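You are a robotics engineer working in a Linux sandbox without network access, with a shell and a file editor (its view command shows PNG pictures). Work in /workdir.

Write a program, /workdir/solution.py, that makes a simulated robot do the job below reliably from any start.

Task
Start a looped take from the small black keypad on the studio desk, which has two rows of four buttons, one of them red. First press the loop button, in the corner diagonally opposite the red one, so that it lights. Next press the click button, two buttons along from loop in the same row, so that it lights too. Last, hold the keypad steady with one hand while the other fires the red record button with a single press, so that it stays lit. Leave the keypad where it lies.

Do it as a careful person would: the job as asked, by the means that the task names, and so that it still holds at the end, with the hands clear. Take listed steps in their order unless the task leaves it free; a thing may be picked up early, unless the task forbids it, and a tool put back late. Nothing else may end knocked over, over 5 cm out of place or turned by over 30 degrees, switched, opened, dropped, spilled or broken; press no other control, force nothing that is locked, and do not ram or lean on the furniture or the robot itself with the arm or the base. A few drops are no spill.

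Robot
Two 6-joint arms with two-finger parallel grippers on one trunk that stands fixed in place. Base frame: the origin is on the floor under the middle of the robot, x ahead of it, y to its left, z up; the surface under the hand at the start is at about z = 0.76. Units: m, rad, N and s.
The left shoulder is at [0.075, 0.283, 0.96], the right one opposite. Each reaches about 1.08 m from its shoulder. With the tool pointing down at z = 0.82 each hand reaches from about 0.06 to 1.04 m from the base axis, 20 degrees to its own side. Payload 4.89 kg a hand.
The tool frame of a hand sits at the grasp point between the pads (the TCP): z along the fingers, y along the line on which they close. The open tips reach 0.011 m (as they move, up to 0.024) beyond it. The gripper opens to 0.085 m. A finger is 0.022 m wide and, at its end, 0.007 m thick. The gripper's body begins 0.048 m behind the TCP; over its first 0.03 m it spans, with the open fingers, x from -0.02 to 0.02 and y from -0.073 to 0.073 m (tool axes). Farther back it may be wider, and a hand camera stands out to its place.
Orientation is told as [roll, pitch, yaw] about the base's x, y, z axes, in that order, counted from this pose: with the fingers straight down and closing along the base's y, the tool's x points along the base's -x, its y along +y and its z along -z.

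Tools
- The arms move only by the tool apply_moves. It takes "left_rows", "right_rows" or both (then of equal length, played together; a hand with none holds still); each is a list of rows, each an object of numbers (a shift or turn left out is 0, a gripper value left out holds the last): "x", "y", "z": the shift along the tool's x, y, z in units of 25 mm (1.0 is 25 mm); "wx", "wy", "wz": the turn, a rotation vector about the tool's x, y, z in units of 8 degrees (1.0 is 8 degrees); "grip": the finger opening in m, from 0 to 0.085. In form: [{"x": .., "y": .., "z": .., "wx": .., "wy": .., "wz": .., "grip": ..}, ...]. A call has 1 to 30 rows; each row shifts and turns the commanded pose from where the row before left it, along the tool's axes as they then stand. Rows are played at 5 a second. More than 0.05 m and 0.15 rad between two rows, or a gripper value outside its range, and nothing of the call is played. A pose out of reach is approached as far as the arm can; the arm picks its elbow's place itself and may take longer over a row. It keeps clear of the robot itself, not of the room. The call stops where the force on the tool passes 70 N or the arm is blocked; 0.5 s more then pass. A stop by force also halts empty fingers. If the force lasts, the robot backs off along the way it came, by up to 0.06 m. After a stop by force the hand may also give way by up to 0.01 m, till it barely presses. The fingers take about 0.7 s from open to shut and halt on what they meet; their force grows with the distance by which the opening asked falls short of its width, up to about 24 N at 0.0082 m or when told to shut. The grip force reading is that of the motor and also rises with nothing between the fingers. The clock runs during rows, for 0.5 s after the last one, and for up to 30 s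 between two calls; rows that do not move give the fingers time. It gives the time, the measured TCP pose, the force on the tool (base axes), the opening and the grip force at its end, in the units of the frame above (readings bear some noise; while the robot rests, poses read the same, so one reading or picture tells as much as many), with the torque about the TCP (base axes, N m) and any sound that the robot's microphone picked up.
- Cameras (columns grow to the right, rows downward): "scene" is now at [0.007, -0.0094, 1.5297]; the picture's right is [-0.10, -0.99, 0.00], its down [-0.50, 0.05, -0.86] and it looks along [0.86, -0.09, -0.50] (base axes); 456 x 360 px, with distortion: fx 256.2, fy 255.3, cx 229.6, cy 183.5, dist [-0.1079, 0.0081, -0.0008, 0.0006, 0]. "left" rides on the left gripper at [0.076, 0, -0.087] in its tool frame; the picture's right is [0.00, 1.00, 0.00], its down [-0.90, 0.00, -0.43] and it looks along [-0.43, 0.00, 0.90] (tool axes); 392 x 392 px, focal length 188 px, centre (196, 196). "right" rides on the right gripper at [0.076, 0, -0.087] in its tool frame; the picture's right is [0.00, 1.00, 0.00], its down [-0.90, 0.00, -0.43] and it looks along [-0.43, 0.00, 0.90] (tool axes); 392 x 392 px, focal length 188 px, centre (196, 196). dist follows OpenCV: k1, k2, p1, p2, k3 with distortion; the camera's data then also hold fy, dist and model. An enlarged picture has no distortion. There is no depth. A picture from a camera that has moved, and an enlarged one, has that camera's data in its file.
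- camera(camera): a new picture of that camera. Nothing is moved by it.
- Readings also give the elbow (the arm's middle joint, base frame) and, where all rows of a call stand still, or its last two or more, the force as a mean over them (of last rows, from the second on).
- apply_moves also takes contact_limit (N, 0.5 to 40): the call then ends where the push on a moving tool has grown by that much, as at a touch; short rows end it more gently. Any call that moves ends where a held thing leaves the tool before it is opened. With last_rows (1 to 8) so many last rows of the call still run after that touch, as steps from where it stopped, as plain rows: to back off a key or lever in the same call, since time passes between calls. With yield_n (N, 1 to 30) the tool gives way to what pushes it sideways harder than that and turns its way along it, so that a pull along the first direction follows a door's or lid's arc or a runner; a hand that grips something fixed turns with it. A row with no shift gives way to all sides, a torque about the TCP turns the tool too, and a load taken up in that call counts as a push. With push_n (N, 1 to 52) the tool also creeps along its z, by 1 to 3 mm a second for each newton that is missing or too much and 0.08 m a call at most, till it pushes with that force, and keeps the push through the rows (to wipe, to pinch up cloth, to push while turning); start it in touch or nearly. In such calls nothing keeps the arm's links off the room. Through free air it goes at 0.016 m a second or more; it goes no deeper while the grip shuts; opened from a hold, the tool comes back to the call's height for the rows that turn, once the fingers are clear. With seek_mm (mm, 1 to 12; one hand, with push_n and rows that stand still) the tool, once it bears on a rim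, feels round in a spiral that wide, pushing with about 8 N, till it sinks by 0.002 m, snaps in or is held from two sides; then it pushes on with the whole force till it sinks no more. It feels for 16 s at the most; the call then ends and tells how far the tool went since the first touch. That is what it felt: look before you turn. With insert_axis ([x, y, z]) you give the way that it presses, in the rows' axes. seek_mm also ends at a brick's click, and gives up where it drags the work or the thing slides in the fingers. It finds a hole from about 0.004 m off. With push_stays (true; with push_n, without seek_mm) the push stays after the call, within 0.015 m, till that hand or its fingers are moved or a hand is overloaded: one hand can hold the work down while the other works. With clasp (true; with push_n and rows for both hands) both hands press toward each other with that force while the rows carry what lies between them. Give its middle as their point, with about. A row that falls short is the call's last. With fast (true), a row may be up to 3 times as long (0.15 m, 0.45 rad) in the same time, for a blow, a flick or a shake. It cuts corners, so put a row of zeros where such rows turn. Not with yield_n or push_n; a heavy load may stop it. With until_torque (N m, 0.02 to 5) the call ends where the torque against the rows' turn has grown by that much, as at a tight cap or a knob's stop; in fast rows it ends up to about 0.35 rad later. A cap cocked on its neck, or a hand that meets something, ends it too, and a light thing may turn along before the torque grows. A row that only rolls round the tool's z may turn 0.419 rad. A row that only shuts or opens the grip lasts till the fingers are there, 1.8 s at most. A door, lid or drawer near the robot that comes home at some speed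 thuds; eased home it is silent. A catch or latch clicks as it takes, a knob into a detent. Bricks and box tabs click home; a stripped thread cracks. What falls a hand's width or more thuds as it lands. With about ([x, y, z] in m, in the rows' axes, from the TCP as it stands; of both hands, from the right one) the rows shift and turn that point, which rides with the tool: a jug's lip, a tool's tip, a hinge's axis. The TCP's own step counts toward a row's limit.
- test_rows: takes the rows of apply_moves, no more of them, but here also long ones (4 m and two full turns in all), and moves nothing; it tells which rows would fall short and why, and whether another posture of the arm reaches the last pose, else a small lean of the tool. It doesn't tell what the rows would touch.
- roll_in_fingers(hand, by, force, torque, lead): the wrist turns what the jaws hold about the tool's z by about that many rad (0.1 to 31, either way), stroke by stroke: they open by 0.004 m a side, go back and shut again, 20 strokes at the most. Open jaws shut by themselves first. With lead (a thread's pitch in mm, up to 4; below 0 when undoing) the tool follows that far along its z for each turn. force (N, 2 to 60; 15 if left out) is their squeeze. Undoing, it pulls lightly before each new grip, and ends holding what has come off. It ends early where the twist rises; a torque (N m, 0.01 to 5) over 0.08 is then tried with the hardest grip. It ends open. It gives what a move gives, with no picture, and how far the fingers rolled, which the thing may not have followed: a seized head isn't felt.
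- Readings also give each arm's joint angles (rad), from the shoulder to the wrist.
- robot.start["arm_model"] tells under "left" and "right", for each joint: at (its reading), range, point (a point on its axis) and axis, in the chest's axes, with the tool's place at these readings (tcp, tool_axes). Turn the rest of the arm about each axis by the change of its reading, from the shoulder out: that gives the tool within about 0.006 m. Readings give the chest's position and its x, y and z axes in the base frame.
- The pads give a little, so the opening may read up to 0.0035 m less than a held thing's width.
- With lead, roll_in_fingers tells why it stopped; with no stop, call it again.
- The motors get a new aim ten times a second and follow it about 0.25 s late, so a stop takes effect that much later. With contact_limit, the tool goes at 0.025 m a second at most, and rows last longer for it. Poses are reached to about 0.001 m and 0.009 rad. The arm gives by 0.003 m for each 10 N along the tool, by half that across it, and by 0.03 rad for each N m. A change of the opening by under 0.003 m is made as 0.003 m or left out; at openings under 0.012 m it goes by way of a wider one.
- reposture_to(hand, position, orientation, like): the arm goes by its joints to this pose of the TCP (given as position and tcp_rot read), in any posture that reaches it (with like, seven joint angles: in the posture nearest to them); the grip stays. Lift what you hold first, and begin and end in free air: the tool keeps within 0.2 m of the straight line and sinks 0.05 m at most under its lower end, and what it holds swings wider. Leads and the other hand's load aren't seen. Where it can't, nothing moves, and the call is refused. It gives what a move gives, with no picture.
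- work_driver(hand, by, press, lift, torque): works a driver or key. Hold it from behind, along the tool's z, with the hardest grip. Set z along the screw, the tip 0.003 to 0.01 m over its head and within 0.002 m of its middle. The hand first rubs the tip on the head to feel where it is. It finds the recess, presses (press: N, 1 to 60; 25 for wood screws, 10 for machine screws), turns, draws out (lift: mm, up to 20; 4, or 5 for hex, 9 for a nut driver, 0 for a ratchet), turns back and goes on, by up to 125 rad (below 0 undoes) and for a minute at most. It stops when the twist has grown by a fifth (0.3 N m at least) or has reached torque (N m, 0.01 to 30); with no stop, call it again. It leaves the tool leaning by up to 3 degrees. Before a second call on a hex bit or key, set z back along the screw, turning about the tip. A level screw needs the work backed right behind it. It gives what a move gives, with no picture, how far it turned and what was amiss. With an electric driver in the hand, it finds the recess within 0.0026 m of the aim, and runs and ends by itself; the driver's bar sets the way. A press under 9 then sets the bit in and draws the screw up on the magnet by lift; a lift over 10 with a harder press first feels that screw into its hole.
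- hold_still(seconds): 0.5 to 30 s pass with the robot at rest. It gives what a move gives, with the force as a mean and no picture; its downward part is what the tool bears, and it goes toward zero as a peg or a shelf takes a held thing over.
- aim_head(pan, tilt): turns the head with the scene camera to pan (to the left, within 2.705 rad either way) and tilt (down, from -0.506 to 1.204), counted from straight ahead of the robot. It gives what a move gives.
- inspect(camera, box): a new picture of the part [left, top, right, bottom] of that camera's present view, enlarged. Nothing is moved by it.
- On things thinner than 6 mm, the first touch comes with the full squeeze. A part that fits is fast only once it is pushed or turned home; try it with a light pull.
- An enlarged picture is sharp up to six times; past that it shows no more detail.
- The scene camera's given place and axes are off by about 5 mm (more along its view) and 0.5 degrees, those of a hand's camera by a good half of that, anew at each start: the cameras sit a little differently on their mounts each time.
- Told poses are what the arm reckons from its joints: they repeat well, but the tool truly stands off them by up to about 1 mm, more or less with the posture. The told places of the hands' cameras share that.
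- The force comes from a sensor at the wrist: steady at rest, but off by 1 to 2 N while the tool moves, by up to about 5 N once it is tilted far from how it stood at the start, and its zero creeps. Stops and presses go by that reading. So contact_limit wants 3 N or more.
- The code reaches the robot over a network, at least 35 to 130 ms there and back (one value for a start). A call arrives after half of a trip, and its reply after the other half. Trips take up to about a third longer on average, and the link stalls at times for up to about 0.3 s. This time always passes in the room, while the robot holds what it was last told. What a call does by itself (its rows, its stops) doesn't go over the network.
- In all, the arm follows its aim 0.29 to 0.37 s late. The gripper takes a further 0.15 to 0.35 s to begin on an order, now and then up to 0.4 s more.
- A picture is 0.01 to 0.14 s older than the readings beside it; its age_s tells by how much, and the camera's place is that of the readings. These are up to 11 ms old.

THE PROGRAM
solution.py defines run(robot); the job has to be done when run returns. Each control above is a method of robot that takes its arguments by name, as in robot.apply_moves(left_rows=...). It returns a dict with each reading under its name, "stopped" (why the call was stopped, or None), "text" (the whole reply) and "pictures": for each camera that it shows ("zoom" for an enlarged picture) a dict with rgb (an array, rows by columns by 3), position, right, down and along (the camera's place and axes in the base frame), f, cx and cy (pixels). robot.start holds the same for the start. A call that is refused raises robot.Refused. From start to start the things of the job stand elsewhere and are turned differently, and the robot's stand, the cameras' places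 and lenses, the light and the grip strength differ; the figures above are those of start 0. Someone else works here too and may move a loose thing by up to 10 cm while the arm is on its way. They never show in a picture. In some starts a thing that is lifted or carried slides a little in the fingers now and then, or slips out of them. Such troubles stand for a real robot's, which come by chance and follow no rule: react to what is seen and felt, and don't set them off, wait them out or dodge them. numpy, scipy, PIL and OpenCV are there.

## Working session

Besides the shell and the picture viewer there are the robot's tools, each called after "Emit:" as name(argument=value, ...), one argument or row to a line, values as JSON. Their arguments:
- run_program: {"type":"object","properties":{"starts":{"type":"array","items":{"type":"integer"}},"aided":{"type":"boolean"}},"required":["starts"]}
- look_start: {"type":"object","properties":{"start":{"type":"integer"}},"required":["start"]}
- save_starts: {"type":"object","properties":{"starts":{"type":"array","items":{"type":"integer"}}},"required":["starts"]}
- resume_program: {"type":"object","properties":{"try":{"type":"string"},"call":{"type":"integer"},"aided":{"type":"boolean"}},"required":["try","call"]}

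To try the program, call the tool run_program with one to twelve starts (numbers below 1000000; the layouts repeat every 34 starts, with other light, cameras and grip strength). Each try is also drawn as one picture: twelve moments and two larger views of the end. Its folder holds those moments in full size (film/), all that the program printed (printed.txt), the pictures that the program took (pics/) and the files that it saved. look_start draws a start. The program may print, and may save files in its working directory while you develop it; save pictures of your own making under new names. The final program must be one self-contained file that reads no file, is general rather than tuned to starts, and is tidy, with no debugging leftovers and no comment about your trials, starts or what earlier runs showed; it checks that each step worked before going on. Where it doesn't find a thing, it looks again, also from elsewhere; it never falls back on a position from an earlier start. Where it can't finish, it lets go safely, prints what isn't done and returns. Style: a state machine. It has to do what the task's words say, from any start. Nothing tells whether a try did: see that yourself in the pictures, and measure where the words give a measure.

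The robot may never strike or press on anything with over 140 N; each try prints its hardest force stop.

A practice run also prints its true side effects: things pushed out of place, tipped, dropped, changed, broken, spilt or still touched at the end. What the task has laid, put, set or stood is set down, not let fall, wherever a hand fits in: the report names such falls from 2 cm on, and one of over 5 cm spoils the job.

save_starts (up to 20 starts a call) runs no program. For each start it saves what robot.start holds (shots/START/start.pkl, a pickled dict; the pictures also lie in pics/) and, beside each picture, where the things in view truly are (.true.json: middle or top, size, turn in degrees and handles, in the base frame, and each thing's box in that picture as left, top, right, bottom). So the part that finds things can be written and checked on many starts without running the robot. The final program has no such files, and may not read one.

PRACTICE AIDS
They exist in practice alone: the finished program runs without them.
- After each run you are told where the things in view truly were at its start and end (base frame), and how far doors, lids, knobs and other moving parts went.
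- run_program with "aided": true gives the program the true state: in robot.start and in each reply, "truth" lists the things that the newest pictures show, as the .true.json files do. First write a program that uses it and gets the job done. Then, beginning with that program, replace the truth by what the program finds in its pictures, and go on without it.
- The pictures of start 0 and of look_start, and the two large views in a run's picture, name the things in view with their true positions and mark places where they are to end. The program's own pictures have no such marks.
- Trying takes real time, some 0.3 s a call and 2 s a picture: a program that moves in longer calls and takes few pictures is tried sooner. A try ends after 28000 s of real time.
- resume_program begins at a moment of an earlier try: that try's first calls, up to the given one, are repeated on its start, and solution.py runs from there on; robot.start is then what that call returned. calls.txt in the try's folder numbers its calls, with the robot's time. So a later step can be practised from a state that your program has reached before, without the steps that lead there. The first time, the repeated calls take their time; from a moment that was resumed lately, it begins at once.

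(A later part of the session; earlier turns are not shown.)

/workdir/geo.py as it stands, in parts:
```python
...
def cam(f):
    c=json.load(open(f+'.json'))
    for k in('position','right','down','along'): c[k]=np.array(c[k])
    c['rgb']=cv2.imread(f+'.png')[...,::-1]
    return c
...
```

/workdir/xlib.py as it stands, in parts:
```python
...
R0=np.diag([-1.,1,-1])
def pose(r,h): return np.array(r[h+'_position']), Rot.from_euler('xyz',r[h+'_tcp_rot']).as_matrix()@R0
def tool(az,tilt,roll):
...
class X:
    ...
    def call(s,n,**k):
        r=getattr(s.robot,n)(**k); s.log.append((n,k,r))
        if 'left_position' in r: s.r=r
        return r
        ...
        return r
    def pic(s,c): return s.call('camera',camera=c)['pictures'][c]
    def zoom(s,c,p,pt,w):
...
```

```bash
mkdir -p /workdir/src && cd /workdir/src && cat > a_head.py <<'E'
"""Start a looped take from the transport keypad.

The head camera finds the keypad, the monitor and the rack console. The hand cameras then
measure the keypad from several sides. Shut fingers press loop and click; last, one hand
bears down on the bare case while the other presses record once. Every press is checked by
its click and by the status bar on the monitor.
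"""
import cv2
import numpy as np
from scipy.optimize import least_squares
from scipy.spatial.transform import Rotation

HANDS = ("left", "right")
CAMERAS = ("scene",) + HANDS
UP = np.array([0.0, 0.0, 1.0])
FINGERS_DOWN = np.diag([-1.0, 1.0, -1.0])
DESK_Z = 0.76

# The keypad, in the plane of its key tops: x along the rows, y up the slope.
KEYS = np.array([[x, y, 0.0] for y in (-0.018, 0.018) for x in (-0.039, -0.013, 0.013, 0.039)])
KEY_INDEX = {"loop": 0, "click": 2, "record": 7}
RED = KEY_INDEX["record"]
KEY_HALF = np.array([0.00875, 0.0075])
KEY_RISE = 0.005
KEY_TRAVEL = 0.003
CASE_HALF = np.array([0.058, 0.045])
KEYS_HEIGHT = 0.026
KEYS_SLOPE = np.radians(10)

# The monitor's lit area and the rack console's blue panel; heights count from the desk.
SCREEN_SIZE = np.array([0.735, 0.412])
SCREEN_FOOT = 0.058
SCREEN_LEAN = np.radians(19)
PANEL_FOOT = 0.046
PANEL_TOP = 0.127
PANEL_DEPTH = 0.155

# The shut hand in tool axes: corners of the pads' end, points on the fingers, and balls
# (x, y, z, radius) round the whole of it, the two round the pads first.
PAD_END = np.array([[x, y, 0.024] for x in (-0.011, 0.011) for y in (-0.007, 0.007)])
FINGER_POINTS = np.array(
    [[x, y, z] for x in (-0.011, 0, 0.011) for y in (-0.007, 0, 0.007) if x or y
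     for z in (0.024, 0.018, 0.011, 0.003)]
    + [[x, y, z] for x in (-0.007, 0.007) for y in (-0.0125, 0.0125) for z in (0.016, 0.008, 0)])
HAND_BALLS = np.array(
    [[0, 0, 0.012, 0.014], [0, 0, -0.007, 0.015], [0, 0, -0.06, 0.023],
     [-0.041, 0, -0.095, 0.018], [-0.041, 0, -0.113, 0.018],
     [0.081, 0, -0.1, 0.021], [0.052, 0, -0.118, 0.012]]
    + [[0, side * y, z, r] for side in (-1, 1) for y, z, r in (
        (0.016, -0.03, 0.016), (0.035, -0.047, 0.018), (0.049, -0.063, 0.018), (0.023, -0.085, 0.025))]
    + [[0, 0, z, 0.041] for z in (-0.128, -0.165, -0.2, -0.235, -0.265)])
RADII = np.r_[HAND_BALLS[:, 3], np.full(9, 0.046)]

FORBIDDEN = 100.0
HOVER_HEIGHT = 0.055
HOLD_FORCE = 8.0
SURE_WITHIN = 0.0015


class Lost(Exception):
    """The keypad is not where it was last seen."""


class Stuck(Exception):
    """A move could not be planned or did not arrive."""


def unit(vectors):
    return vectors / np.linalg.norm(vectors, axis=-1, keepdims=True)


def dot(first, second):
    return np.sum(first * second, axis=-1)


def wrap(angle):
    return (angle + np.pi) % (2 * np.pi) - np.pi


def level_direction(angle):
    return np.stack([np.cos(angle), np.sin(angle), np.zeros_like(angle)], axis=-1)


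def box_distance(points, half):
    """Signed distance of points from a box about the origin."""
    beyond = np.abs(points) - half
    return np.linalg.norm(np.maximum(beyond, 0), axis=-1) + np.minimum(beyond.max(axis=-1), 0)


E
cat > b_vision.py <<'E'
# ---------------------------------------------------------------- pictures

class View:
    """A picture with its camera's geometry."""

    def __init__(self, picture):
        self.rgb = np.asarray(picture["rgb"], np.float32)
        self.position = np.array(picture["position"], float)
        self.axes = np.array([picture["right"], picture["down"], picture["along"]], float)
        self.focal = np.array([picture["f"], picture.get("fy", picture["f"])], float)
        self.centre = np.array([picture["cx"], picture["cy"]], float) - 0.5
        self.radial = np.array(picture.get("dist", (0, 0)), float)[:2]

    def project(self, points):
        local = (points - self.position) @ self.axes.T
        flat = local[..., :2] / np.maximum(local[..., 2:], 1e-3)
        square = dot(flat, flat)[..., None]
        return flat * (1 + self.radial[0] * square + self.radial[1] * square ** 2) * self.focal + self.centre

    def on_plane(self, pixel, origin, normal=UP):
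        """Where the ray of a pixel of an enlarged picture meets a plane."""
        ray = np.r_[(pixel - self.centre) / self.focal, 1] @ self.axes
        return self.position + ray * ((origin - self.position) @ normal) / (ray @ normal)

    def rectify(self, origin, across, down, half, cell):
        """The picture as painted on a plane, with origin at the middle of the result."""
        columns, rows = (np.arange(-round(h / cell), round(h / cell) + 1) * cell for h in half)
        pixels = self.project(origin + columns[None, :, None] * across + rows[:, None, None] * down)
        step = np.linalg.norm(self.project(origin + cell * across) - self.project(origin))
        smooth = cv2.GaussianBlur(self.rgb, (0, 0), np.clip(0.4 * step, 0.3, 4))
        return cv2.remap(smooth, np.clip(pixels, -9, 9999).astype(np.float32), None, cv2.INTER_LINEAR)


class Keypad:
    """The keypad lying at (x, y), turned by yaw, on a desk of the given height."""

    def __init__(self, x, y, yaw, desk=DESK_Z):
        self.place = np.array([x, y, yaw, desk])
        self.origin = np.array([x, y, desk + KEYS_HEIGHT])
        self.axes = Rotation.from_euler("ZX", [yaw, KEYS_SLOPE]).as_matrix()
        self.normal = self.axes[:, 2]
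        self.keys = self.point(KEYS)

    def point(self, local):
        return self.origin + local @ self.axes.T

    def distance(self, other):
        return np.linalg.norm(self.keys - other.keys, axis=1).max()


def guess_keypads(view, centre, half, count=5, cell=0.002):
    """The likeliest places for two rows of four light spots, a corner one being red."""
    origin = np.r_[centre[:2], DESK_Z + KEYS_HEIGHT]
    flat = view.rectify(origin, np.eye(3)[0], np.eye(3)[1], (half, half), cell)
    radius = np.hypot(*np.mgrid[-8:9, -8:9]) * cell
    disc, ring = (radius < 0.0055).astype(np.float32), (abs(radius - 0.0135) < 0.002).astype(np.float32)
    inner, outer = (cv2.filter2D(flat, -1, kernel / kernel.sum()) for kernel in (disc, ring))
    spots = np.clip((inner - outer) / (inner + outer + 6), -0.1, 0.3)
    redness = np.clip((inner[..., 0] - inner[..., 1]) / (inner[..., 0] + inner[..., 1] + 6), 0, 0.4)
    pad, size = 32, len(flat)
    grey = np.pad(spots[..., 1], pad)
    red = np.pad(spots[..., 0] + redness * (spots[..., 0] > 0.1), pad)
    sight = origin - view.position
    yaws = np.radians(np.arange(0, 360, 5))
    scores = np.zeros((len(yaws), size, size), np.float32)
    for score, yaw in zip(scores, yaws):
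        offsets = Keypad(*origin[:2], yaw).keys - origin
        shifts = pad + np.round((offsets - offsets[:, 2:] * sight / sight[2]) / cell).astype(int)
        for index, (column, row, _) in enumerate(shifts):
            score += (red if index == RED else grey)[row:row + size, column:column + size]
    guesses = []
    for _ in range(count):
        turn, row, column = np.unravel_index(scores.argmax(), scores.shape)
        guesses.append(Keypad(*(origin[:2] + (np.array([column, row]) - size // 2) * cell), yaws[turn]))
        scores[abs(wrap(yaws - yaws[turn])) < 0.4, max(row - 5, 0):row + 6, max(column - 5, 0):column + 6] = 0
    return guesses


def match_keys(view, keypad, slack, cell=0.0005):
    """Outlines of key tops near where this keypad has them, as {key: place on its plane}."""
    steps = np.arange(-24, 25) * cell
    grid = np.stack(np.meshgrid(steps, steps), axis=-1)
    outline = box_distance(grid, KEY_HALF - 0.0015) - 0.0015
    top = np.clip(0.5 - outline / (2 * cell), 0, 1).astype(np.float32)
    found, redness = {}, {}
    for index, key in enumerate(keypad.keys):
        eye = (view.position - key) @ keypad.axes
        flank = np.min([box_distance(grid - depth * eye[:2] / eye[2], KEY_HALF)
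                        for depth in np.linspace(0.001, KEY_RISE, 4)], axis=0)
        telling = (outline < 0.003) & ((flank > 0) | (outline < -cell))
        patch = view.rectify(key, keypad.axes[:, 0], keypad.axes[:, 1], [steps[-1] + slack] * 2, cell)
        plain = patch[..., 0] if index == RED else patch[..., 0] + 2 * patch[..., 1]
        fit = cv2.matchTemplate(plain, top, cv2.TM_CCOEFF_NORMED, mask=telling.astype(np.float32))
        fit = np.nan_to_num(fit, nan=0, posinf=0, neginf=0)
        row, column = np.unravel_index(fit.argmax(), fit.shape)
        if fit[row, column] < 0.72 or min(row, column) == 0 or max(row, column) == len(fit) - 1:
            continue
        peak = [at + (line[0] - line[2]) / min(2 * (line[0] - 2 * line[1] + line[2]), -1e-9)
                for at, line in ((column, fit[row, column - 1:column + 2]), (row, fit[row - 1:row + 2, column]))]
        colour = patch[row:row + len(top), column:column + len(top)][outline < -0.002].mean(axis=0) + 2
        found[index] = KEYS[index, :2] + (np.array(peak) - len(fit) // 2) * cell
        redness[index] = np.log(colour[0] / colour[1])
    greys = [value for index, value in redness.items() if index != RED]
    neutral = np.median(greys) if len(greys) > 2 else 0.0
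    return {index: place for index, place in found.items()
            if (redness[index] > neutral + 0.55) == (index == RED)}


def settle_keypad(view, keypad):
    """Shift and turn a guess onto the keys that the picture shows; gives it and those keys."""
    seen = {}
    for slack in (0.007, 0.004):
        found = match_keys(view, keypad, slack)
        while len(found) >= 2:
            model = KEYS[list(found), :2] @ [1, 1j]
            places = np.array(list(found.values())) @ [1, 1j]
            turn = np.angle(np.vdot(model - model.mean(), places - places.mean()))
            shift = places.mean() - model.mean() * np.exp(1j * turn)
            misses = abs(model * np.exp(1j * turn) + shift - places)
            if misses.max() < 0.0025:
                break
            del found[list(found)[misses.argmax()]]
        if len(found) < 2:
            return keypad, {}
        seen = {index: keypad.point(np.r_[place, 0]) for index, place in found.items()}
        x, y, _ = keypad.point(np.array([shift.real, shift.imag, 0]))
        keypad = Keypad(x, y, keypad.place[2] + turn)
    return keypad, seen


def find_keypad(view, centre, half, expected=None):
    """The keypad and its seen keys, or None. Where it is expected, a part of it will do."""
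    best, most = None, 6
    if expected is not None:
        keypad, seen = settle_keypad(view, expected)
        if len(seen) == len(KEYS):
            return keypad, seen
        if seen:
            best, most = (keypad, seen), max(len(seen), 5)
    for guess in guess_keypads(view, centre, half):
        keypad, seen = settle_keypad(view, guess)
        if len(seen) > most and RED in seen:
            best, most = (keypad, seen), len(seen)
    return best


class Tracker:
    """Kalman filter over the keypad's place and the mounting errors of the three cameras."""

    LOOSE = np.array([0.2, 0.2, 2.0])

    def __init__(self):
        mounts = np.repeat([0.006, 0.009, 0.0025, 0.005, 0.0025, 0.005], 3)
        self.state = np.r_[0, 0, 0, DESK_Z, np.zeros(len(mounts))]
        self.covariance = np.diag(np.r_[self.LOOSE, 0.002, mounts] ** 2)

    @property
    def keypad(self):
        return Keypad(*self.state[:4])

    @property
    def doubt(self):
        """The standard deviation of the keypad's place in its worst direction."""
        return np.sqrt(np.linalg.eigvalsh(self.covariance[:2, :2])[-1])

    def view(self, camera, picture):
        """A picture with what is known of its camera's mounting error taken out."""
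        view = View(picture)
        view.told = view.position, view.axes
        view.position, view.axes = self._camera(self.state, camera, view)
        return view

    def update(self, camera, view, keypad, seen):
        """Take in a sighting; one that the old place can't explain starts a new place."""
        local = (np.array(list(seen.values())) - view.position) @ view.axes.T
        sighting = camera, view, list(seen), local
        state, covariance = self.state.copy(), self.covariance.copy()
        state[:3] = keypad.place[:3]
        covariance[:3], covariance[:, :3] = 0, 0
        covariance[:3, :3] = np.diag(self.LOOSE ** 2)
        moved = self._fuse(state, covariance, *sighting)
        stayed = self._fuse(self.state, self.covariance, *sighting)
        near = keypad.distance(self.keypad) < 0.04
        self.state, self.covariance, _ = stayed if near and stayed[2] < moved[2] + 16 else moved

    @staticmethod
    def _mount(camera):
        first = 4 + 6 * CAMERAS.index(camera)
        return slice(first, first + 6)

    def _camera(self, state, camera, view):
        error = state[self._mount(camera)]
        position, axes = view.told
        return position + error[:3] @ axes, Rotation.from_rotvec(error[3:]).as_matrix() @ axes

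    def _fuse(self, prior, covariance, camera, view, keys, local):
        def predict(state):
            position, axes = self._camera(state, camera, view)
            points = (Keypad(*state[:4]).keys[keys] - position) @ axes.T
            return (points[:, :2] / points[:, 2:]).ravel()

        measured = (local[:, :2] / local[:, 2:]).ravel()
        per_key, per_picture = (0.0006, 0.0015) if camera == "scene" else (0.0004, 0.0007)
        state = prior
        for _ in range(3):
            predicted = predict(state)
            slope = np.array([predict(state + step) - predicted for step in 1e-6 * np.eye(len(state))]).T / 1e-6
            wobble = per_picture * slope[:, self._mount(camera)][:, :3]
            spread = (slope @ covariance @ slope.T + wobble @ wobble.T
                      + np.eye(len(measured)) * (per_key / local[:, 2].mean()) ** 2)
            surprise = measured - predicted + slope @ (state - prior)
            gain = np.linalg.solve(spread, slope @ covariance).T
            state = prior + gain @ surprise
        after = covariance - gain @ spread @ gain.T
        return state, (after + after.T) / 2, surprise @ np.linalg.solve(spread, surprise)


def largest_patch(mask, bridge):
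    """Pixels (column, row) of the mask's largest patch, with narrow gaps in it bridged."""
    mask = cv2.medianBlur(mask.astype(np.uint8), 3)
    joined = cv2.morphologyEx(mask, cv2.MORPH_CLOSE, np.ones((bridge, bridge), np.uint8))
    count, labels, stats, _ = cv2.connectedComponentsWithStats(joined)
    if count < 2:
        return np.zeros((0, 2))
    return np.argwhere(labels == 1 + stats[1:, cv2.CC_STAT_AREA].argmax())[:, ::-1].astype(float)


def screen_pixels(view):
    green, blue = view.rgb[..., 1], view.rgb[..., 2]
    return largest_patch((green > 0.35 * np.percentile(green, 99)) & (green > 0.85 * blue), 13)


def panel_pixels(view):
    red, green, blue = cv2.split(cv2.GaussianBlur(view.rgb, (0, 0), 1.2))
    return largest_patch((green > 1.5 * red + 3) & (blue > 1.3 * green), 5)


class Monitor:
    """The monitor, by its screen's lower right corner and axes: back, left, up the screen."""

    def __init__(self, x, y, yaw):
        self.corner = np.array([x, y, DESK_Z + SCREEN_FOOT])
        self.axes = Rotation.from_euler("ZY", [yaw, SCREEN_LEAN]).as_matrix()
        self.outline = self.corner + (np.array([[0, 0], [0, 1], [1, 1]]) * SCREEN_SIZE) @ self.axes.T[1:]

    @classmethod
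    def find(cls, view):
        pixels = screen_pixels(view)
        if len(pixels) < 2000:
            return None
        corners = pixels[(pixels @ [[1, 1, -1], [1, -1, -1]]).argmax(axis=0)]
        foot = view.on_plane(corners[0], (DESK_Z + SCREEN_FOOT) * UP)
        fit = least_squares(lambda place: (view.project(cls(*place).outline) - corners).ravel(), np.r_[foot[:2], 0])
        if np.abs(fit.fun).max() > 0.02 * view.focal[0]:
            return None
        monitor = cls(*foot[:2], fit.x[2])
        monitor.outline = np.array([view.on_plane(pixel, foot, monitor.axes[:, 0]) for pixel in corners])
        return monitor

    def distance(self, points):
        middle = np.r_[0.02, SCREEN_SIZE / 2 - [0, 0.012]]
        return box_distance((points - self.corner) @ self.axes - middle, np.r_[0.023, SCREEN_SIZE / 2 + [0.012, 0.024]])


class Console:
    """The sloping rack console, by its blue panel's lower left corner and the way it rises."""

    def __init__(self, corner, rising):
        self.corner = corner
        self.axes = np.array([rising, np.cross(rising, UP), UP]).T

    @classmethod
    def find(cls, view):
        pixels = panel_pixels(view)
        if len(pixels) < 1500:
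            return None
        foot, top = pixels[(pixels @ [[-1, -1], [1, -1]]).argmax(axis=0)]
        foot, top = view.on_plane(foot, (DESK_Z + PANEL_FOOT) * UP), view.on_plane(top, (DESK_Z + PANEL_TOP) * UP)
        edge = (top - foot) * [1, 1, 0]
        return cls(foot, unit(edge)) if abs(np.linalg.norm(edge) - PANEL_DEPTH) < 0.04 else None

    def distance(self, points):
        """Distance from the console's body, and from the layer of its knobs and switches."""
        back, right, up = np.moveaxis((points - self.corner) @ self.axes, -1, 0)
        slope = np.arctan2(PANEL_TOP - PANEL_FOOT, PANEL_DEPTH)
        above = up * np.cos(slope) - np.minimum(back, PANEL_DEPTH) * np.sin(slope)
        body = np.stack([above - 0.01, -0.018 - right, -0.07 - back], axis=-1)
        knobs = np.stack([above - 0.025, 0.045 - right, 0.015 - back], axis=-1)
        return np.minimum(*(box_distance(np.maximum(beyond + 1, 0), 1) for beyond in (body, knobs)))


E
cat > c_plan.py <<'E'
# ---------------------------------------------------------------- planning
# A pose is (x, y, z, heading, tilt, roll): the tool leans by tilt from straight down toward
# heading, then rolls about its own axis. Roll is not wrapped, as the wrist can't turn through.

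def tool_axes(poses):
    return Rotation.from_euler("ZYZ", poses[..., -3:] * [1, -1, -1]).as_matrix() @ FINGERS_DOWN


def carried(poses, points):
    """Points given in tool axes, for each of the poses, in the base frame."""
    return poses[:, None, :3] + points @ tool_axes(poses).transpose(0, 2, 1)


def fingertip(axes, normal):
    """From the TCP to the spot where the shut fingers first meet a plane with this normal."""
    corners = PAD_END @ np.swapaxes(axes, -1, -2)
    heights = corners @ normal
    lowest = heights.min(axis=-1, keepdims=True)
    weights = np.exp((lowest - heights) / 0.003)
    spot = (corners * weights[..., None]).sum(axis=-2) / weights.sum(axis=-1, keepdims=True)
    return spot + (lowest - (spot @ normal)[..., None]) * normal


def touching(spots, postures, normal):
    return np.concatenate([spots - fingertip(tool_axes(postures), normal), postures], axis=-1)


def hovering(poses):
    """Above poses that touch the keypad, and so far aside that the hand's camera sees the spot."""
    axes = tool_axes(poses)
    hover = poses.copy()
    hover[..., :2] -= 0.035 * unit(axes[..., :2, 0])
    hover[..., 2] = DESK_Z + HOVER_HEIGHT - fingertip(axes, UP)[..., 2]
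    return hover


def backed_off(poses, by):
    back = poses.copy()
    back[..., :3] += by * (0.6 * UP - level_direction(poses[..., 3]))
    return back


def sweep(poses):
    """Poses one row apart along straight legs through the given ones."""
    path = [poses[0][None]]
    for first, last in zip(poses, poses[1:]):
        change = last - first
        rows = max(np.linalg.norm(change[:3]) / 0.025, np.abs(change[3:]).sum() / 0.13, 1)
        path.append(np.linspace(first, last, int(np.ceil(rows)) + 1)[1:])
    return np.concatenate(path)


def shortfall(value, least, wanted):
    """A cost that is 0 from wanted up, 1 at least, and over FORBIDDEN below that."""
    lack = np.maximum((wanted - value) / (wanted - least), 0)
    return lack ** 2 + FORBIDDEN * lack * (lack > 1)


def gap(first, second):
    """The least distance between two arms, each given as balls."""
    squares = dot(first, first)[:, :, None] + dot(second, second)[:, None] - 2 * first @ second.transpose(0, 2, 1)
    return (np.sqrt(np.maximum(squares, 0)) - RADII[:, None] - RADII).min(axis=(1, 2))


def search(cost, low, high, rounds=14, parents=70):
    """Evolutionary search for the least cost between bounds; gives that cost and its argument."""
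    random = np.random.default_rng(0)
    low, high = np.array(low, float), np.array(high, float)
    pool = random.uniform(low, high, (40 * parents, len(low)))
    for spread in np.geomspace(0.15, 0.01, rounds):
        best = pool[np.argsort(cost(pool))[:parents]]
        children = np.repeat(best, 8, axis=0)
        children += random.normal(size=children.shape) * spread * (high - low)
        pool = np.concatenate([best, np.clip(children, low, high)])
    costs = cost(pool)
    return costs.min(), pool[costs.argmin()]


class Arm:
    """The build of one arm, taken from the robot's own model of it, and its present pose."""

    def __init__(self, start, name):
        model = start["arm_model"][name]
        points, axes = np.array(model["point"]), np.array(model["axis"])
        self.name = name
        self.side = np.sign(points[0, 1])
        self.base = points[0] + start["chest position"]
        self.forearm_offset, self.wrist_offset = (points[[4, 5]] - points[0]) @ axes[1]
        self.upper_arm, self.forearm = (
            np.linalg.norm(np.cross(points[last] - points[first], axes[1])) for first, last in ((0, 3), (3, 4)))
        self.wrist_link = abs((points[6] - points[5]) @ axes[5])
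        self.hand_length = abs((model["tcp"] - points[5]) @ axes[6])
        self.twist_limit = model["range"][6][1]
        self.parked = np.array([0.58, 0.38 * self.side, DESK_Z + 0.19, 0, 0.45, 0])
        self.pose = np.r_[start[name + "_position"], 0, 0, -start[name + "_tcp_rot"][2]]

    def shape(self, poses):
        """Balls round the hand, wrist and forearm at each pose, and the cost of straining joints."""
        axes = tool_axes(poses)
        centre = poses[:, :3] - self.hand_length * axes[..., 2]
        x, y, _ = (centre - self.base).T
        heading = np.arctan2(y, x) - np.arcsin(self.wrist_offset / np.hypot(x, y))
        ahead, aside = level_direction(heading), level_direction(heading + np.pi / 2)
        link = np.cross(axes[..., 2], aside)
        squareness = np.linalg.norm(link, axis=1)
        link = unit(link)
        bend = centre - self.wrist_link * link
        wrist = bend + (self.forearm_offset - self.wrist_offset) * aside
        out, up = dot(wrist - self.base, ahead), wrist[:, 2] - self.base[2]
        reach = np.hypot(out, up)
        cosine = (reach ** 2 + self.forearm ** 2 - self.upper_arm ** 2) / (2 * reach * self.forearm)
        rise = np.arccos(np.clip(cosine, -1, 1)) - np.arctan2(up, out)
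        to_elbow = np.sin(rise)[:, None] * UP - np.cos(rise)[:, None] * ahead
        links = ([centre - length * link for length in (0.045, 0.085, 0.12)]
                 + [bend + share * (wrist - bend) for share in (0.35, 0.7, 1.1)]
                 + [wrist + length * to_elbow for length in (0.05, 0.11, 0.18)])
        twist = poses[:, 5] + wrap(np.arctan2(dot(link, axes[..., 1]), -dot(link, axes[..., 0])) - poses[:, 5])
        strain = (shortfall(self.upper_arm + self.forearm - reach, 0.004, 0.025)
                  + shortfall(self.twist_limit - abs(twist), 0.04, 0.15) + shortfall(squareness, 0.35, 0.6))
        return np.concatenate([carried(poses, HAND_BALLS[:, :3]), np.stack(links, axis=1)], axis=1), strain


class Planner:
    """Chooses poses that are in reach and clear of the furniture, other keys and the other arm."""

    def __init__(self, start):
        self.arms = {name: Arm(start, name) for name in HANDS}
        self.furniture = []
        mount = View(start["pictures"]["left"])
        axes = Rotation.from_euler("xyz", start["left_tcp_rot"]).as_matrix() @ FINGERS_DOWN
        self.lens = (mount.position - start["left_position"]) @ axes
        self.clear_sight = unit(mount.axes[2] - 0.3 * mount.axes[1]) @ axes

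    def other(self, arm):
        return self.arms[HANDS[arm.name == "left"]]

    def cost(self, arm, poses, other_balls=None):
        balls, cost = arm.shape(poses)
        over_desk = (balls[:, 2:, 2] - RADII[2:]).min(axis=1) - DESK_Z
        cost += shortfall(over_desk, 0.033, 0.05)
        for thing in self.furniture:
            cost += shortfall((thing.distance(balls) - RADII).min(axis=1), 0.008, 0.035)
        if other_balls is not None:
            cost += shortfall(gap(balls, other_balls), 0.012, 0.035)
        return cost

    def contact_cost(self, arm, keypad, poses, key=None, other_balls=None):
        """The cost of hovering and then touching the keypad, on the given key or on the case."""
        fingers = (carried(poses, FINGER_POINTS) - keypad.origin) @ keypad.axes
        others = [place for index, place in enumerate(KEYS) if index != key]
        spare = np.min([box_distance(fingers - place + KEY_RISE * UP, np.r_[KEY_HALF, KEY_RISE]).min(axis=1)
                        for place in others], axis=0)
        lens = carried(poses, self.lens[None])[:, 0] - poses[:, :3]
        grazing = shortfall(unit(lens) @ keypad.normal, 0.2, 0.75)
        return (self.cost(arm, poses, other_balls) + 0.3 * self.cost(arm, hovering(poses), other_balls)
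                + shortfall(spare, 0.003, 0.008) + grazing + 0.3 * poses[:, 4] ** 2)

    @staticmethod
    def bounds(arm, keypad):
        x, y, _ = keypad.origin - arm.base
        heading = np.arctan2(y, x)
        return [heading - 1.0, 0.25, -3.8], [heading + 1.0, 1.1, 3.8]

    @staticmethod
    def pressing(keypad, key, postures):
        return touching(keypad.keys[key] - KEY_TRAVEL * keypad.normal, postures, keypad.normal)

    @staticmethod
    def holding(keypad, spots, postures):
        local = np.concatenate([spots, np.full_like(spots[..., :1], -KEY_RISE)], axis=-1)
        return touching(keypad.point(local), postures, keypad.normal)

    def plan_look(self, arm, keypad, roll):
        """A pose with about this roll from which the hand's camera sees the whole keypad."""
        def looking(choices):
            sight = self.lens + choices[:, :1] * self.clear_sight
            return np.c_[keypad.origin - (tool_axes(choices) @ sight[..., None])[..., 0], choices[:, 1:]]

        def cost(choices):
            poses = looking(choices)
            tips = poses[:, 2] + fingertip(tool_axes(poses), UP)[:, 2] - DESK_Z
            steepness = -(tool_axes(poses) @ self.clear_sight) @ keypad.normal
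            return (self.cost(arm, poses) + self.cost(arm, poses - [-0.015, 0, 0.01, 0, 0, 0])
                    + shortfall(tips, HOVER_HEIGHT, 0.075) + shortfall(steepness, 0.4, 0.9)
                    + 4 * choices[:, 0] + 0.3 * (poses[:, 5] - roll) ** 2)

        low, high = self.bounds(arm, keypad)
        least, best = search(cost, [0.18, *low[:2], roll - 0.5], [0.36, *high[:2], roll + 0.5], 8, 25)
        return looking(best[None])[0] if least < FORBIDDEN else None

    def plan_press(self, keypad, key):
        """The arm and posture that press this key best while the other arm is parked."""
        options = []
        for arm in self.arms.values():
            def cost(postures):
                return (self.contact_cost(arm, keypad, self.pressing(keypad, key, postures), key)
                        + 0.05 * abs(postures[:, 2] - arm.pose[5]))

            least, posture = search(cost, *self.bounds(arm, keypad), 10, 30)
            options.append((least + 0.3 * np.allclose(arm.pose[:3], arm.parked[:3]), arm, posture))
        least, arm, posture = min(options, key=lambda option: option[0])
        if least >= FORBIDDEN:
            raise Stuck("no hand can reach the key with room to spare")
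        return arm, posture

    def plan_hold(self, keypad):
        """Holder, its spot on the case and its posture, and the posture of the hand on record."""
        for both_fingers in (True, False):
            options = [(*self._hold_with(holder, keypad, both_fingers), holder) for holder in self.arms.values()]
            least, choice, holder = min(options, key=lambda option: option[0])
            if least < FORBIDDEN:
                return holder, choice[:2], choice[2:5], choice[5:]
        raise Stuck("there is no room for both hands at the keypad")

    def _hold_with(self, holder, keypad, both_fingers):
        presser = self.other(holder)

        def levelled(choices):
            choices = choices.copy()
            if both_fingers:
                x, y, _ = (keypad.normal @ tool_axes(choices[:, 2:5])).T
                choices[:, 4] += wrap(2 * np.arctan2(y, x)) / 2
            return choices

        def cost(choices):
            choices = levelled(choices)
            hold = self.holding(keypad, choices[:, :2], choices[:, 2:5])
            press = self.pressing(keypad, RED, choices[:, 5:])
            inset = -box_distance(choices[:, :2], CASE_HALF)
            return (self.contact_cost(holder, keypad, hold) + 0.5 * shortfall(inset, 0.005, 0.01)
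                    + self.contact_cost(presser, keypad, press, RED, holder.shape(hold)[0]))

        bounds = zip((-CASE_HALF, CASE_HALF), self.bounds(holder, keypad), self.bounds(presser, keypad))
        least, best = search(cost, *(np.concatenate(bound) for bound in bounds), 22, 110)
        return least, levelled(best[None])[0]

    def plan_path(self, arm, goal):
        """The rows' poses to a goal: straight if that is as safe, else backing off on the way."""
        other = self.other(arm)
        other_balls = other.shape(other.pose[None])[0]
        routes = [[arm.pose, goal]]
        for by in (0.05, 0.1, 0.18):
            ends = [pose if pose[0] < arm.parked[0] + 0.05 else backed_off(pose, by) for pose in (arm.pose, goal)]
            routes.append([arm.pose, *ends, goal])
        paths = [sweep(route) for route in routes]
        costs = [self.cost(arm, path, other_balls) for path in paths]
        worst = np.array([cost.max() - max(cost[0], cost[-1]) for cost in costs])
        if worst.min() >= FORBIDDEN / 2:
            raise Stuck(f"no clear way for the {arm.name} hand")
        return paths[np.argmin(worst + 0.1 * np.arange(len(paths)))][1:]


E
cd /workdir; cat > build.sh <<'E'
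cat src/a_head.py src/b_vision.py src/c_plan.py src/d_job.py > sol.py 2>/dev/null
E
sh build.sh; cat > layouts.py <<'E'
import pickle,json,numpy as np
def load(i):
    s=pickle.load(open(f'/workdir/shots/{i}/start.pkl','rb')); d={}
    for c in ('scene','left','right'):
        for th in json.load(open(f'/workdir/shots/{i}/pics/000_{c}.true.json'))['things']: d[th['name']]=th
    return s,d
ref=load(0)[1]
def offset(d):
    return np.mean([np.array(d[k]['centre'])-ref[k]['centre'] for k in d if k in ref and 'transport' not in k],0)
E
cat > t_plan.py <<'E'
import sys,time,pickle
from sol import *
from layouts import *
np.set_printoptions(precision=3,suppress=True,linewidth=200)
out={}
for i in range(34):
    s,d=load(i); o=offset(d); k=d['transport keypad']
    kp=Keypad(*k['centre'][:2],np.radians(k['yaw']))
    pl=Planner(s)
    pl.furniture=[Monitor(0.965+o[0],0.171+o[1],-0.028),Console(np.array([0.96,-0.046,0.806])+o,level_direction(np.array(-0.29)))]
    t=time.time()
    try:
        h,spot,hp,pp=pl.plan_hold(kp)
    except Stuck as e: print(i,k['centre'],k['yaw'],e); continue
    p=pl.other(h); H=pl.holding(kp,spot,hp)[None]; P=pl.pressing(kp,RED,pp)[None]
    hb,hs=h.shape(H); pb,ps=p.shape(P)
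    fur=[round(float((f.distance(b)-RADII).min()),3) for b in(hb,pb) for f in pl.furniture]
    y=tool_axes(hp)[:,1]@kp.normal
    print(i,k['centre'][:2],k['yaw'],h.name,spot,hp,pp,'gap %.3f'%gap(hb,pb)[0],'strain %.2f %.2f'%(hs[0],ps[0]),fur,'cost %.2f %.2f'%(pl.contact_cost(h,kp,H)[0],pl.contact_cost(p,kp,P,RED,hb)[0]),'slant %.2f'%y,'%.1fs'%(time.time()-t),flush=True)
    out[i]=(h.name,H[0],P[0])
pickle.dump(out,open('/tmp/plans.pkl','wb'))
E
python3 t_plan.py
```

```text
0 [0.928, 0.036] -17.0 left [-0.05   0.037] [-1.283  0.848 -3.027] [0.606 0.57  2.736] gap 0.034 strain 0.00 0.00 [0.033, 0.09, 0.077, 0.034] cost 0.23 0.11 slant -0.00 12.5s
1 [0.977, 0.039] 176.0 left [ 0.051 -0.038] [-0.3    0.624  2.84 ] [1.333 0.626 2.467] gap 0.028 strain 0.00 0.00 [0.053, 0.076, 0.12, 0.024] cost 0.32 0.54 slant -0.00 11.0s
2 [0.966, -0.018] -100.0 left [-0.051 -0.038] [-0.479  0.688  0.104] [-0.329  0.514 -3.495] gap 0.030 strain 0.00 0.03 [0.031, 0.087, 0.094, 0.008] cost 1.06 1.54 slant -0.00 11.4s
3 [0.897, 0.143] -87.0 left [-0.052 -0.039] [-1.06   0.397 -2.675] [1.211 0.637 3.082] gap 0.047 strain 0.00 0.00 [0.069, 0.195, 0.051, 0.071] cost 0.15 0.13 slant 0.00 10.9s
4 [0.922, 0.039] 18.0 left [-0.049  0.036] [-0.778  0.945 -3.052] [1.024 0.643 3.169] gap 0.033 strain 0.00 0.01 [0.097, 0.076, 0.077, 0.034] cost 0.27 0.14 slant -0.00 12.1s
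5 [0.909, 0.076] 6.0 left [-0.049  0.035] [-1.13   0.847 -3.074] [0.981 0.689 3.468] gap 0.037 strain 0.00 0.00 [0.075, 0.121, 0.049, 0.043] cost 0.22 0.14 slant 0.00 11.9s
6 [0.985, 0.085] -165.0 left [-0.027 -0.038] [-0.043  0.502  2.773] [1.015 0.668 3.371] gap 0.034 strain 0.00 0.00 [0.036, 0.065, 0.145, 0.014] cost 0.32 0.73 slant 0.00 12.0s
7 [0.977, -0.004] 36.0 right [-0.051  0.038] [0.856 0.954 3.355] [-0.513  0.655  2.648] gap 0.050 strain 0.00 0.00 [0.133, 0.056, 0.033, 0.089] cost 0.38 0.15 slant -0.00 11.4s
8 [0.926, 0.056] -22.0 left [-0.05   0.037] [-1.267  0.884 -3.012] [0.596 0.601 2.786] gap 0.037 strain 0.00 0.00 [0.032, 0.112, 0.068, 0.044] cost 0.28 0.11 slant 0.00 11.1s
9 [0.959, 0.014] -104.0 left [-0.032  0.036] [-0.445  0.741 -3.078] [1.046 0.616 2.62 ] gap 0.030 strain 0.00 0.00 [0.027, 0.087, 0.126, 0.026] cost 0.28 0.33 slant 0.00 10.9s
10 [0.992, 0.105] -115.0 left [-0.05  -0.039] [-0.652  0.738 -3.072] [ 0.275  0.777 -2.919] gap 0.035 strain 0.00 0.02 [0.027, 0.115, 0.124, 0.019] cost 0.44 0.57 slant -0.00 10.6s
11 [0.954, -0.003] -165.0 left [ 0.051 -0.038] [-1.015  0.745 -3.234] [1.175 0.402 3.348] gap 0.025 strain 0.00 0.00 [0.042, 0.067, 0.103, 0.027] cost 0.34 0.33 slant -0.00 11.0s
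12 [0.891, 0.017] -101.0 left [-0.049  0.036] [-0.05   0.535  3.072] [1.282 0.646 3.163] gap 0.034 strain 0.00 0.00 [0.039, 0.094, 0.129, 0.029] cost 0.09 0.17 slant 0.00 11.0s
13 [0.94, 0.201] -94.0 left [-0.051 -0.038] [-0.35   0.701 -3.047] [0.686 0.924 2.892] gap 0.040 strain 0.00 0.02 [0.08, 0.209, 0.057, 0.074] cost 0.34 0.28 slant 0.00 9.7s
14 [0.969, 0.039] 14.0 right [-0.051  0.038] [ 0.33   0.951 -2.927] [-0.368  0.467 -2.473] gap 0.026 strain 0.00 0.06 [0.095, 0.052, 0.04, 0.066] cost 0.38 0.54 slant -0.00 10.4s
15 [0.957, -0.008] 82.0 right [-0.026  0.037] [0.791 0.87  3.31 ] [-0.39  0.43  2.76] gap 0.035 strain 0.00 0.00 [0.132, 0.02, 0.035, 0.081] cost 0.63 0.07 slant -0.00 11.7s
16 [0.935, 0.048] -126.0 left [-0.031  0.037] [-0.611  0.445 -3.153] [0.795 0.782 3.105] gap 0.029 strain 0.00 0.00 [0.032, 0.058, 0.141, 0.011] cost 0.14 1.07 slant 0.00 10.9s
17 [0.888, 0.119] -98.0 left [-0.026 -0.038] [-1.295  0.4   -2.679] [1.088 0.71  3.323] gap 0.035 strain 0.00 0.00 [0.064, 0.154, 0.083, 0.045] cost 0.32 0.15 slant 0.00 10.9s
18 [0.904, 0.047] 25.0 right [-0.049  0.036] [-0.495  0.972 -3.026] [-0.292  0.25  -2.125] gap 0.033 strain 0.00 0.00 [0.134, 0.091, 0.052, 0.076] cost 0.30 0.03 slant -0.00 12.3s
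19 [0.975, 0.039] -79.0 right [ 0.003 -0.039] [-0.244  0.971 -3.041] [-1.072  0.801 -3.139] gap 0.018 strain 0.00 0.00 [0.083, 0.029, 0.032, 0.027] cost 1.08 1.16 slant 0.00 10.7s
20 [0.994, 0.012] -110.0 left [-0.051 -0.038] [-0.649  0.753 -3.049] [0.442 0.595 2.717] gap 0.037 strain 0.00 0.00 [0.03, 0.12, 0.104, 0.027] cost 0.36 0.34 slant -0.00 10.0s
21 [0.88, 0.102] -88.0 left [-0.031  0.037] [-0.288  0.548 -2.995] [1.491 0.637 2.6  ] gap 0.034 strain 0.00 0.00 [0.032, 0.131, 0.096, 0.052] cost 0.19 0.12 slant -0.00 11.3s
22 [0.938, 0.003] 32.0 left [-0.049  0.035] [-0.603  0.949 -3.064] [1.208 0.752 3.417] gap 0.032 strain 0.00 0.00 [0.097, 0.067, 0.057, 0.035] cost 0.27 0.19 slant -0.00 10.9s
23 [0.887, 0.067] -99.0 left [-0.031  0.037] [-0.416  0.6   -3.035] [1.523 0.593 2.456] gap 0.032 strain 0.00 0.00 [0.042, 0.092, 0.13, 0.031] cost 0.14 0.17 slant -0.00 8.9s
24 [0.964, 0.114] -141.0 left [-0.025  0.036] [-0.885  0.522 -3.144] [0.915 0.907 3.088] gap 0.029 strain 0.00 0.00 [0.031, 0.059, 0.134, 0.029] cost 0.17 0.36 slant -0.00 8.7s
25 [0.986, 0.027] -99.0 right [ 0.028 -0.039] [-0.172  0.947 -3.138] [-1.188  0.844 -3.258] gap 0.013 strain 0.00 0.43 [0.102, 0.01, 0.028, 0.009] cost 1.64 2.88 slant 0.00 10.6s
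26 [0.934, 0.047] -74.0 left [-0.051 -0.038] [-1.108  0.649 -2.85 ] [0.366 0.553 2.675] gap 0.033 strain 0.00 0.00 [0.049, 0.084, 0.095, 0.022] cost 0.36 0.51 slant -0.00 10.3s
27 [0.905, 0.075] -5.0 left [-0.049  0.036] [-1.289  0.804 -3.065] [0.922 0.622 3.124] gap 0.037 strain 0.00 0.00 [0.063, 0.128, 0.056, 0.054] cost 0.20 0.12 slant -0.00 10.4s
28 [0.92, 0.05] -77.0 right [-0.05  -0.037] [-0.066  0.872 -3.064] [-1.406  0.641 -2.924] gap 0.032 strain 0.00 0.00 [0.091, 0.094, 0.04, 0.021] cost 0.57 0.44 slant 0.00 10.3s
29 [0.932, 0.011] -137.0 left [-0.024  0.037] [-0.747  0.505 -3.181] [0.643 0.902 3.001] gap 0.028 strain 0.00 0.00 [0.03, 0.064, 0.13, 0.023] cost 0.23 0.55 slant -0.00 10.2s
30 [0.997, 0.075] -93.0 left [-0.051 -0.038] [-0.35   0.883 -3.064] [0.445 0.796 2.498] gap 0.033 strain 0.02 0.02 [0.009, 0.113, 0.079, 0.028] cost 1.58 0.34 slant 0.00 7.5s
31 [0.953, 0.03] 179.0 left [ 0.002 -0.039] [-0.443  0.281  2.483] [1.183 0.607 3.583] gap 0.030 strain 0.00 0.00 [0.035, 0.062, 0.136, 0.018] cost 0.29 0.56 slant -0.00 7.4s
32 [0.93, 0.194] -96.0 left [-0.032  0.036] [-0.308  0.679 -3.07 ] [0.925 0.859 2.644] gap 0.033 strain 0.00 0.00 [0.021, 0.167, 0.07, 0.082] cost 0.46 0.24 slant -0.00 10.5s
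33 [0.935, 0.043] -115.0 left [-0.051 -0.038] [-0.706  0.701 -3.051] [0.96  0.521 3.295] gap 0.065 strain 0.00 0.00 [0.029, 0.102, 0.137, 0.009] cost 0.38 1.06 slant 0.00 8.4s
```

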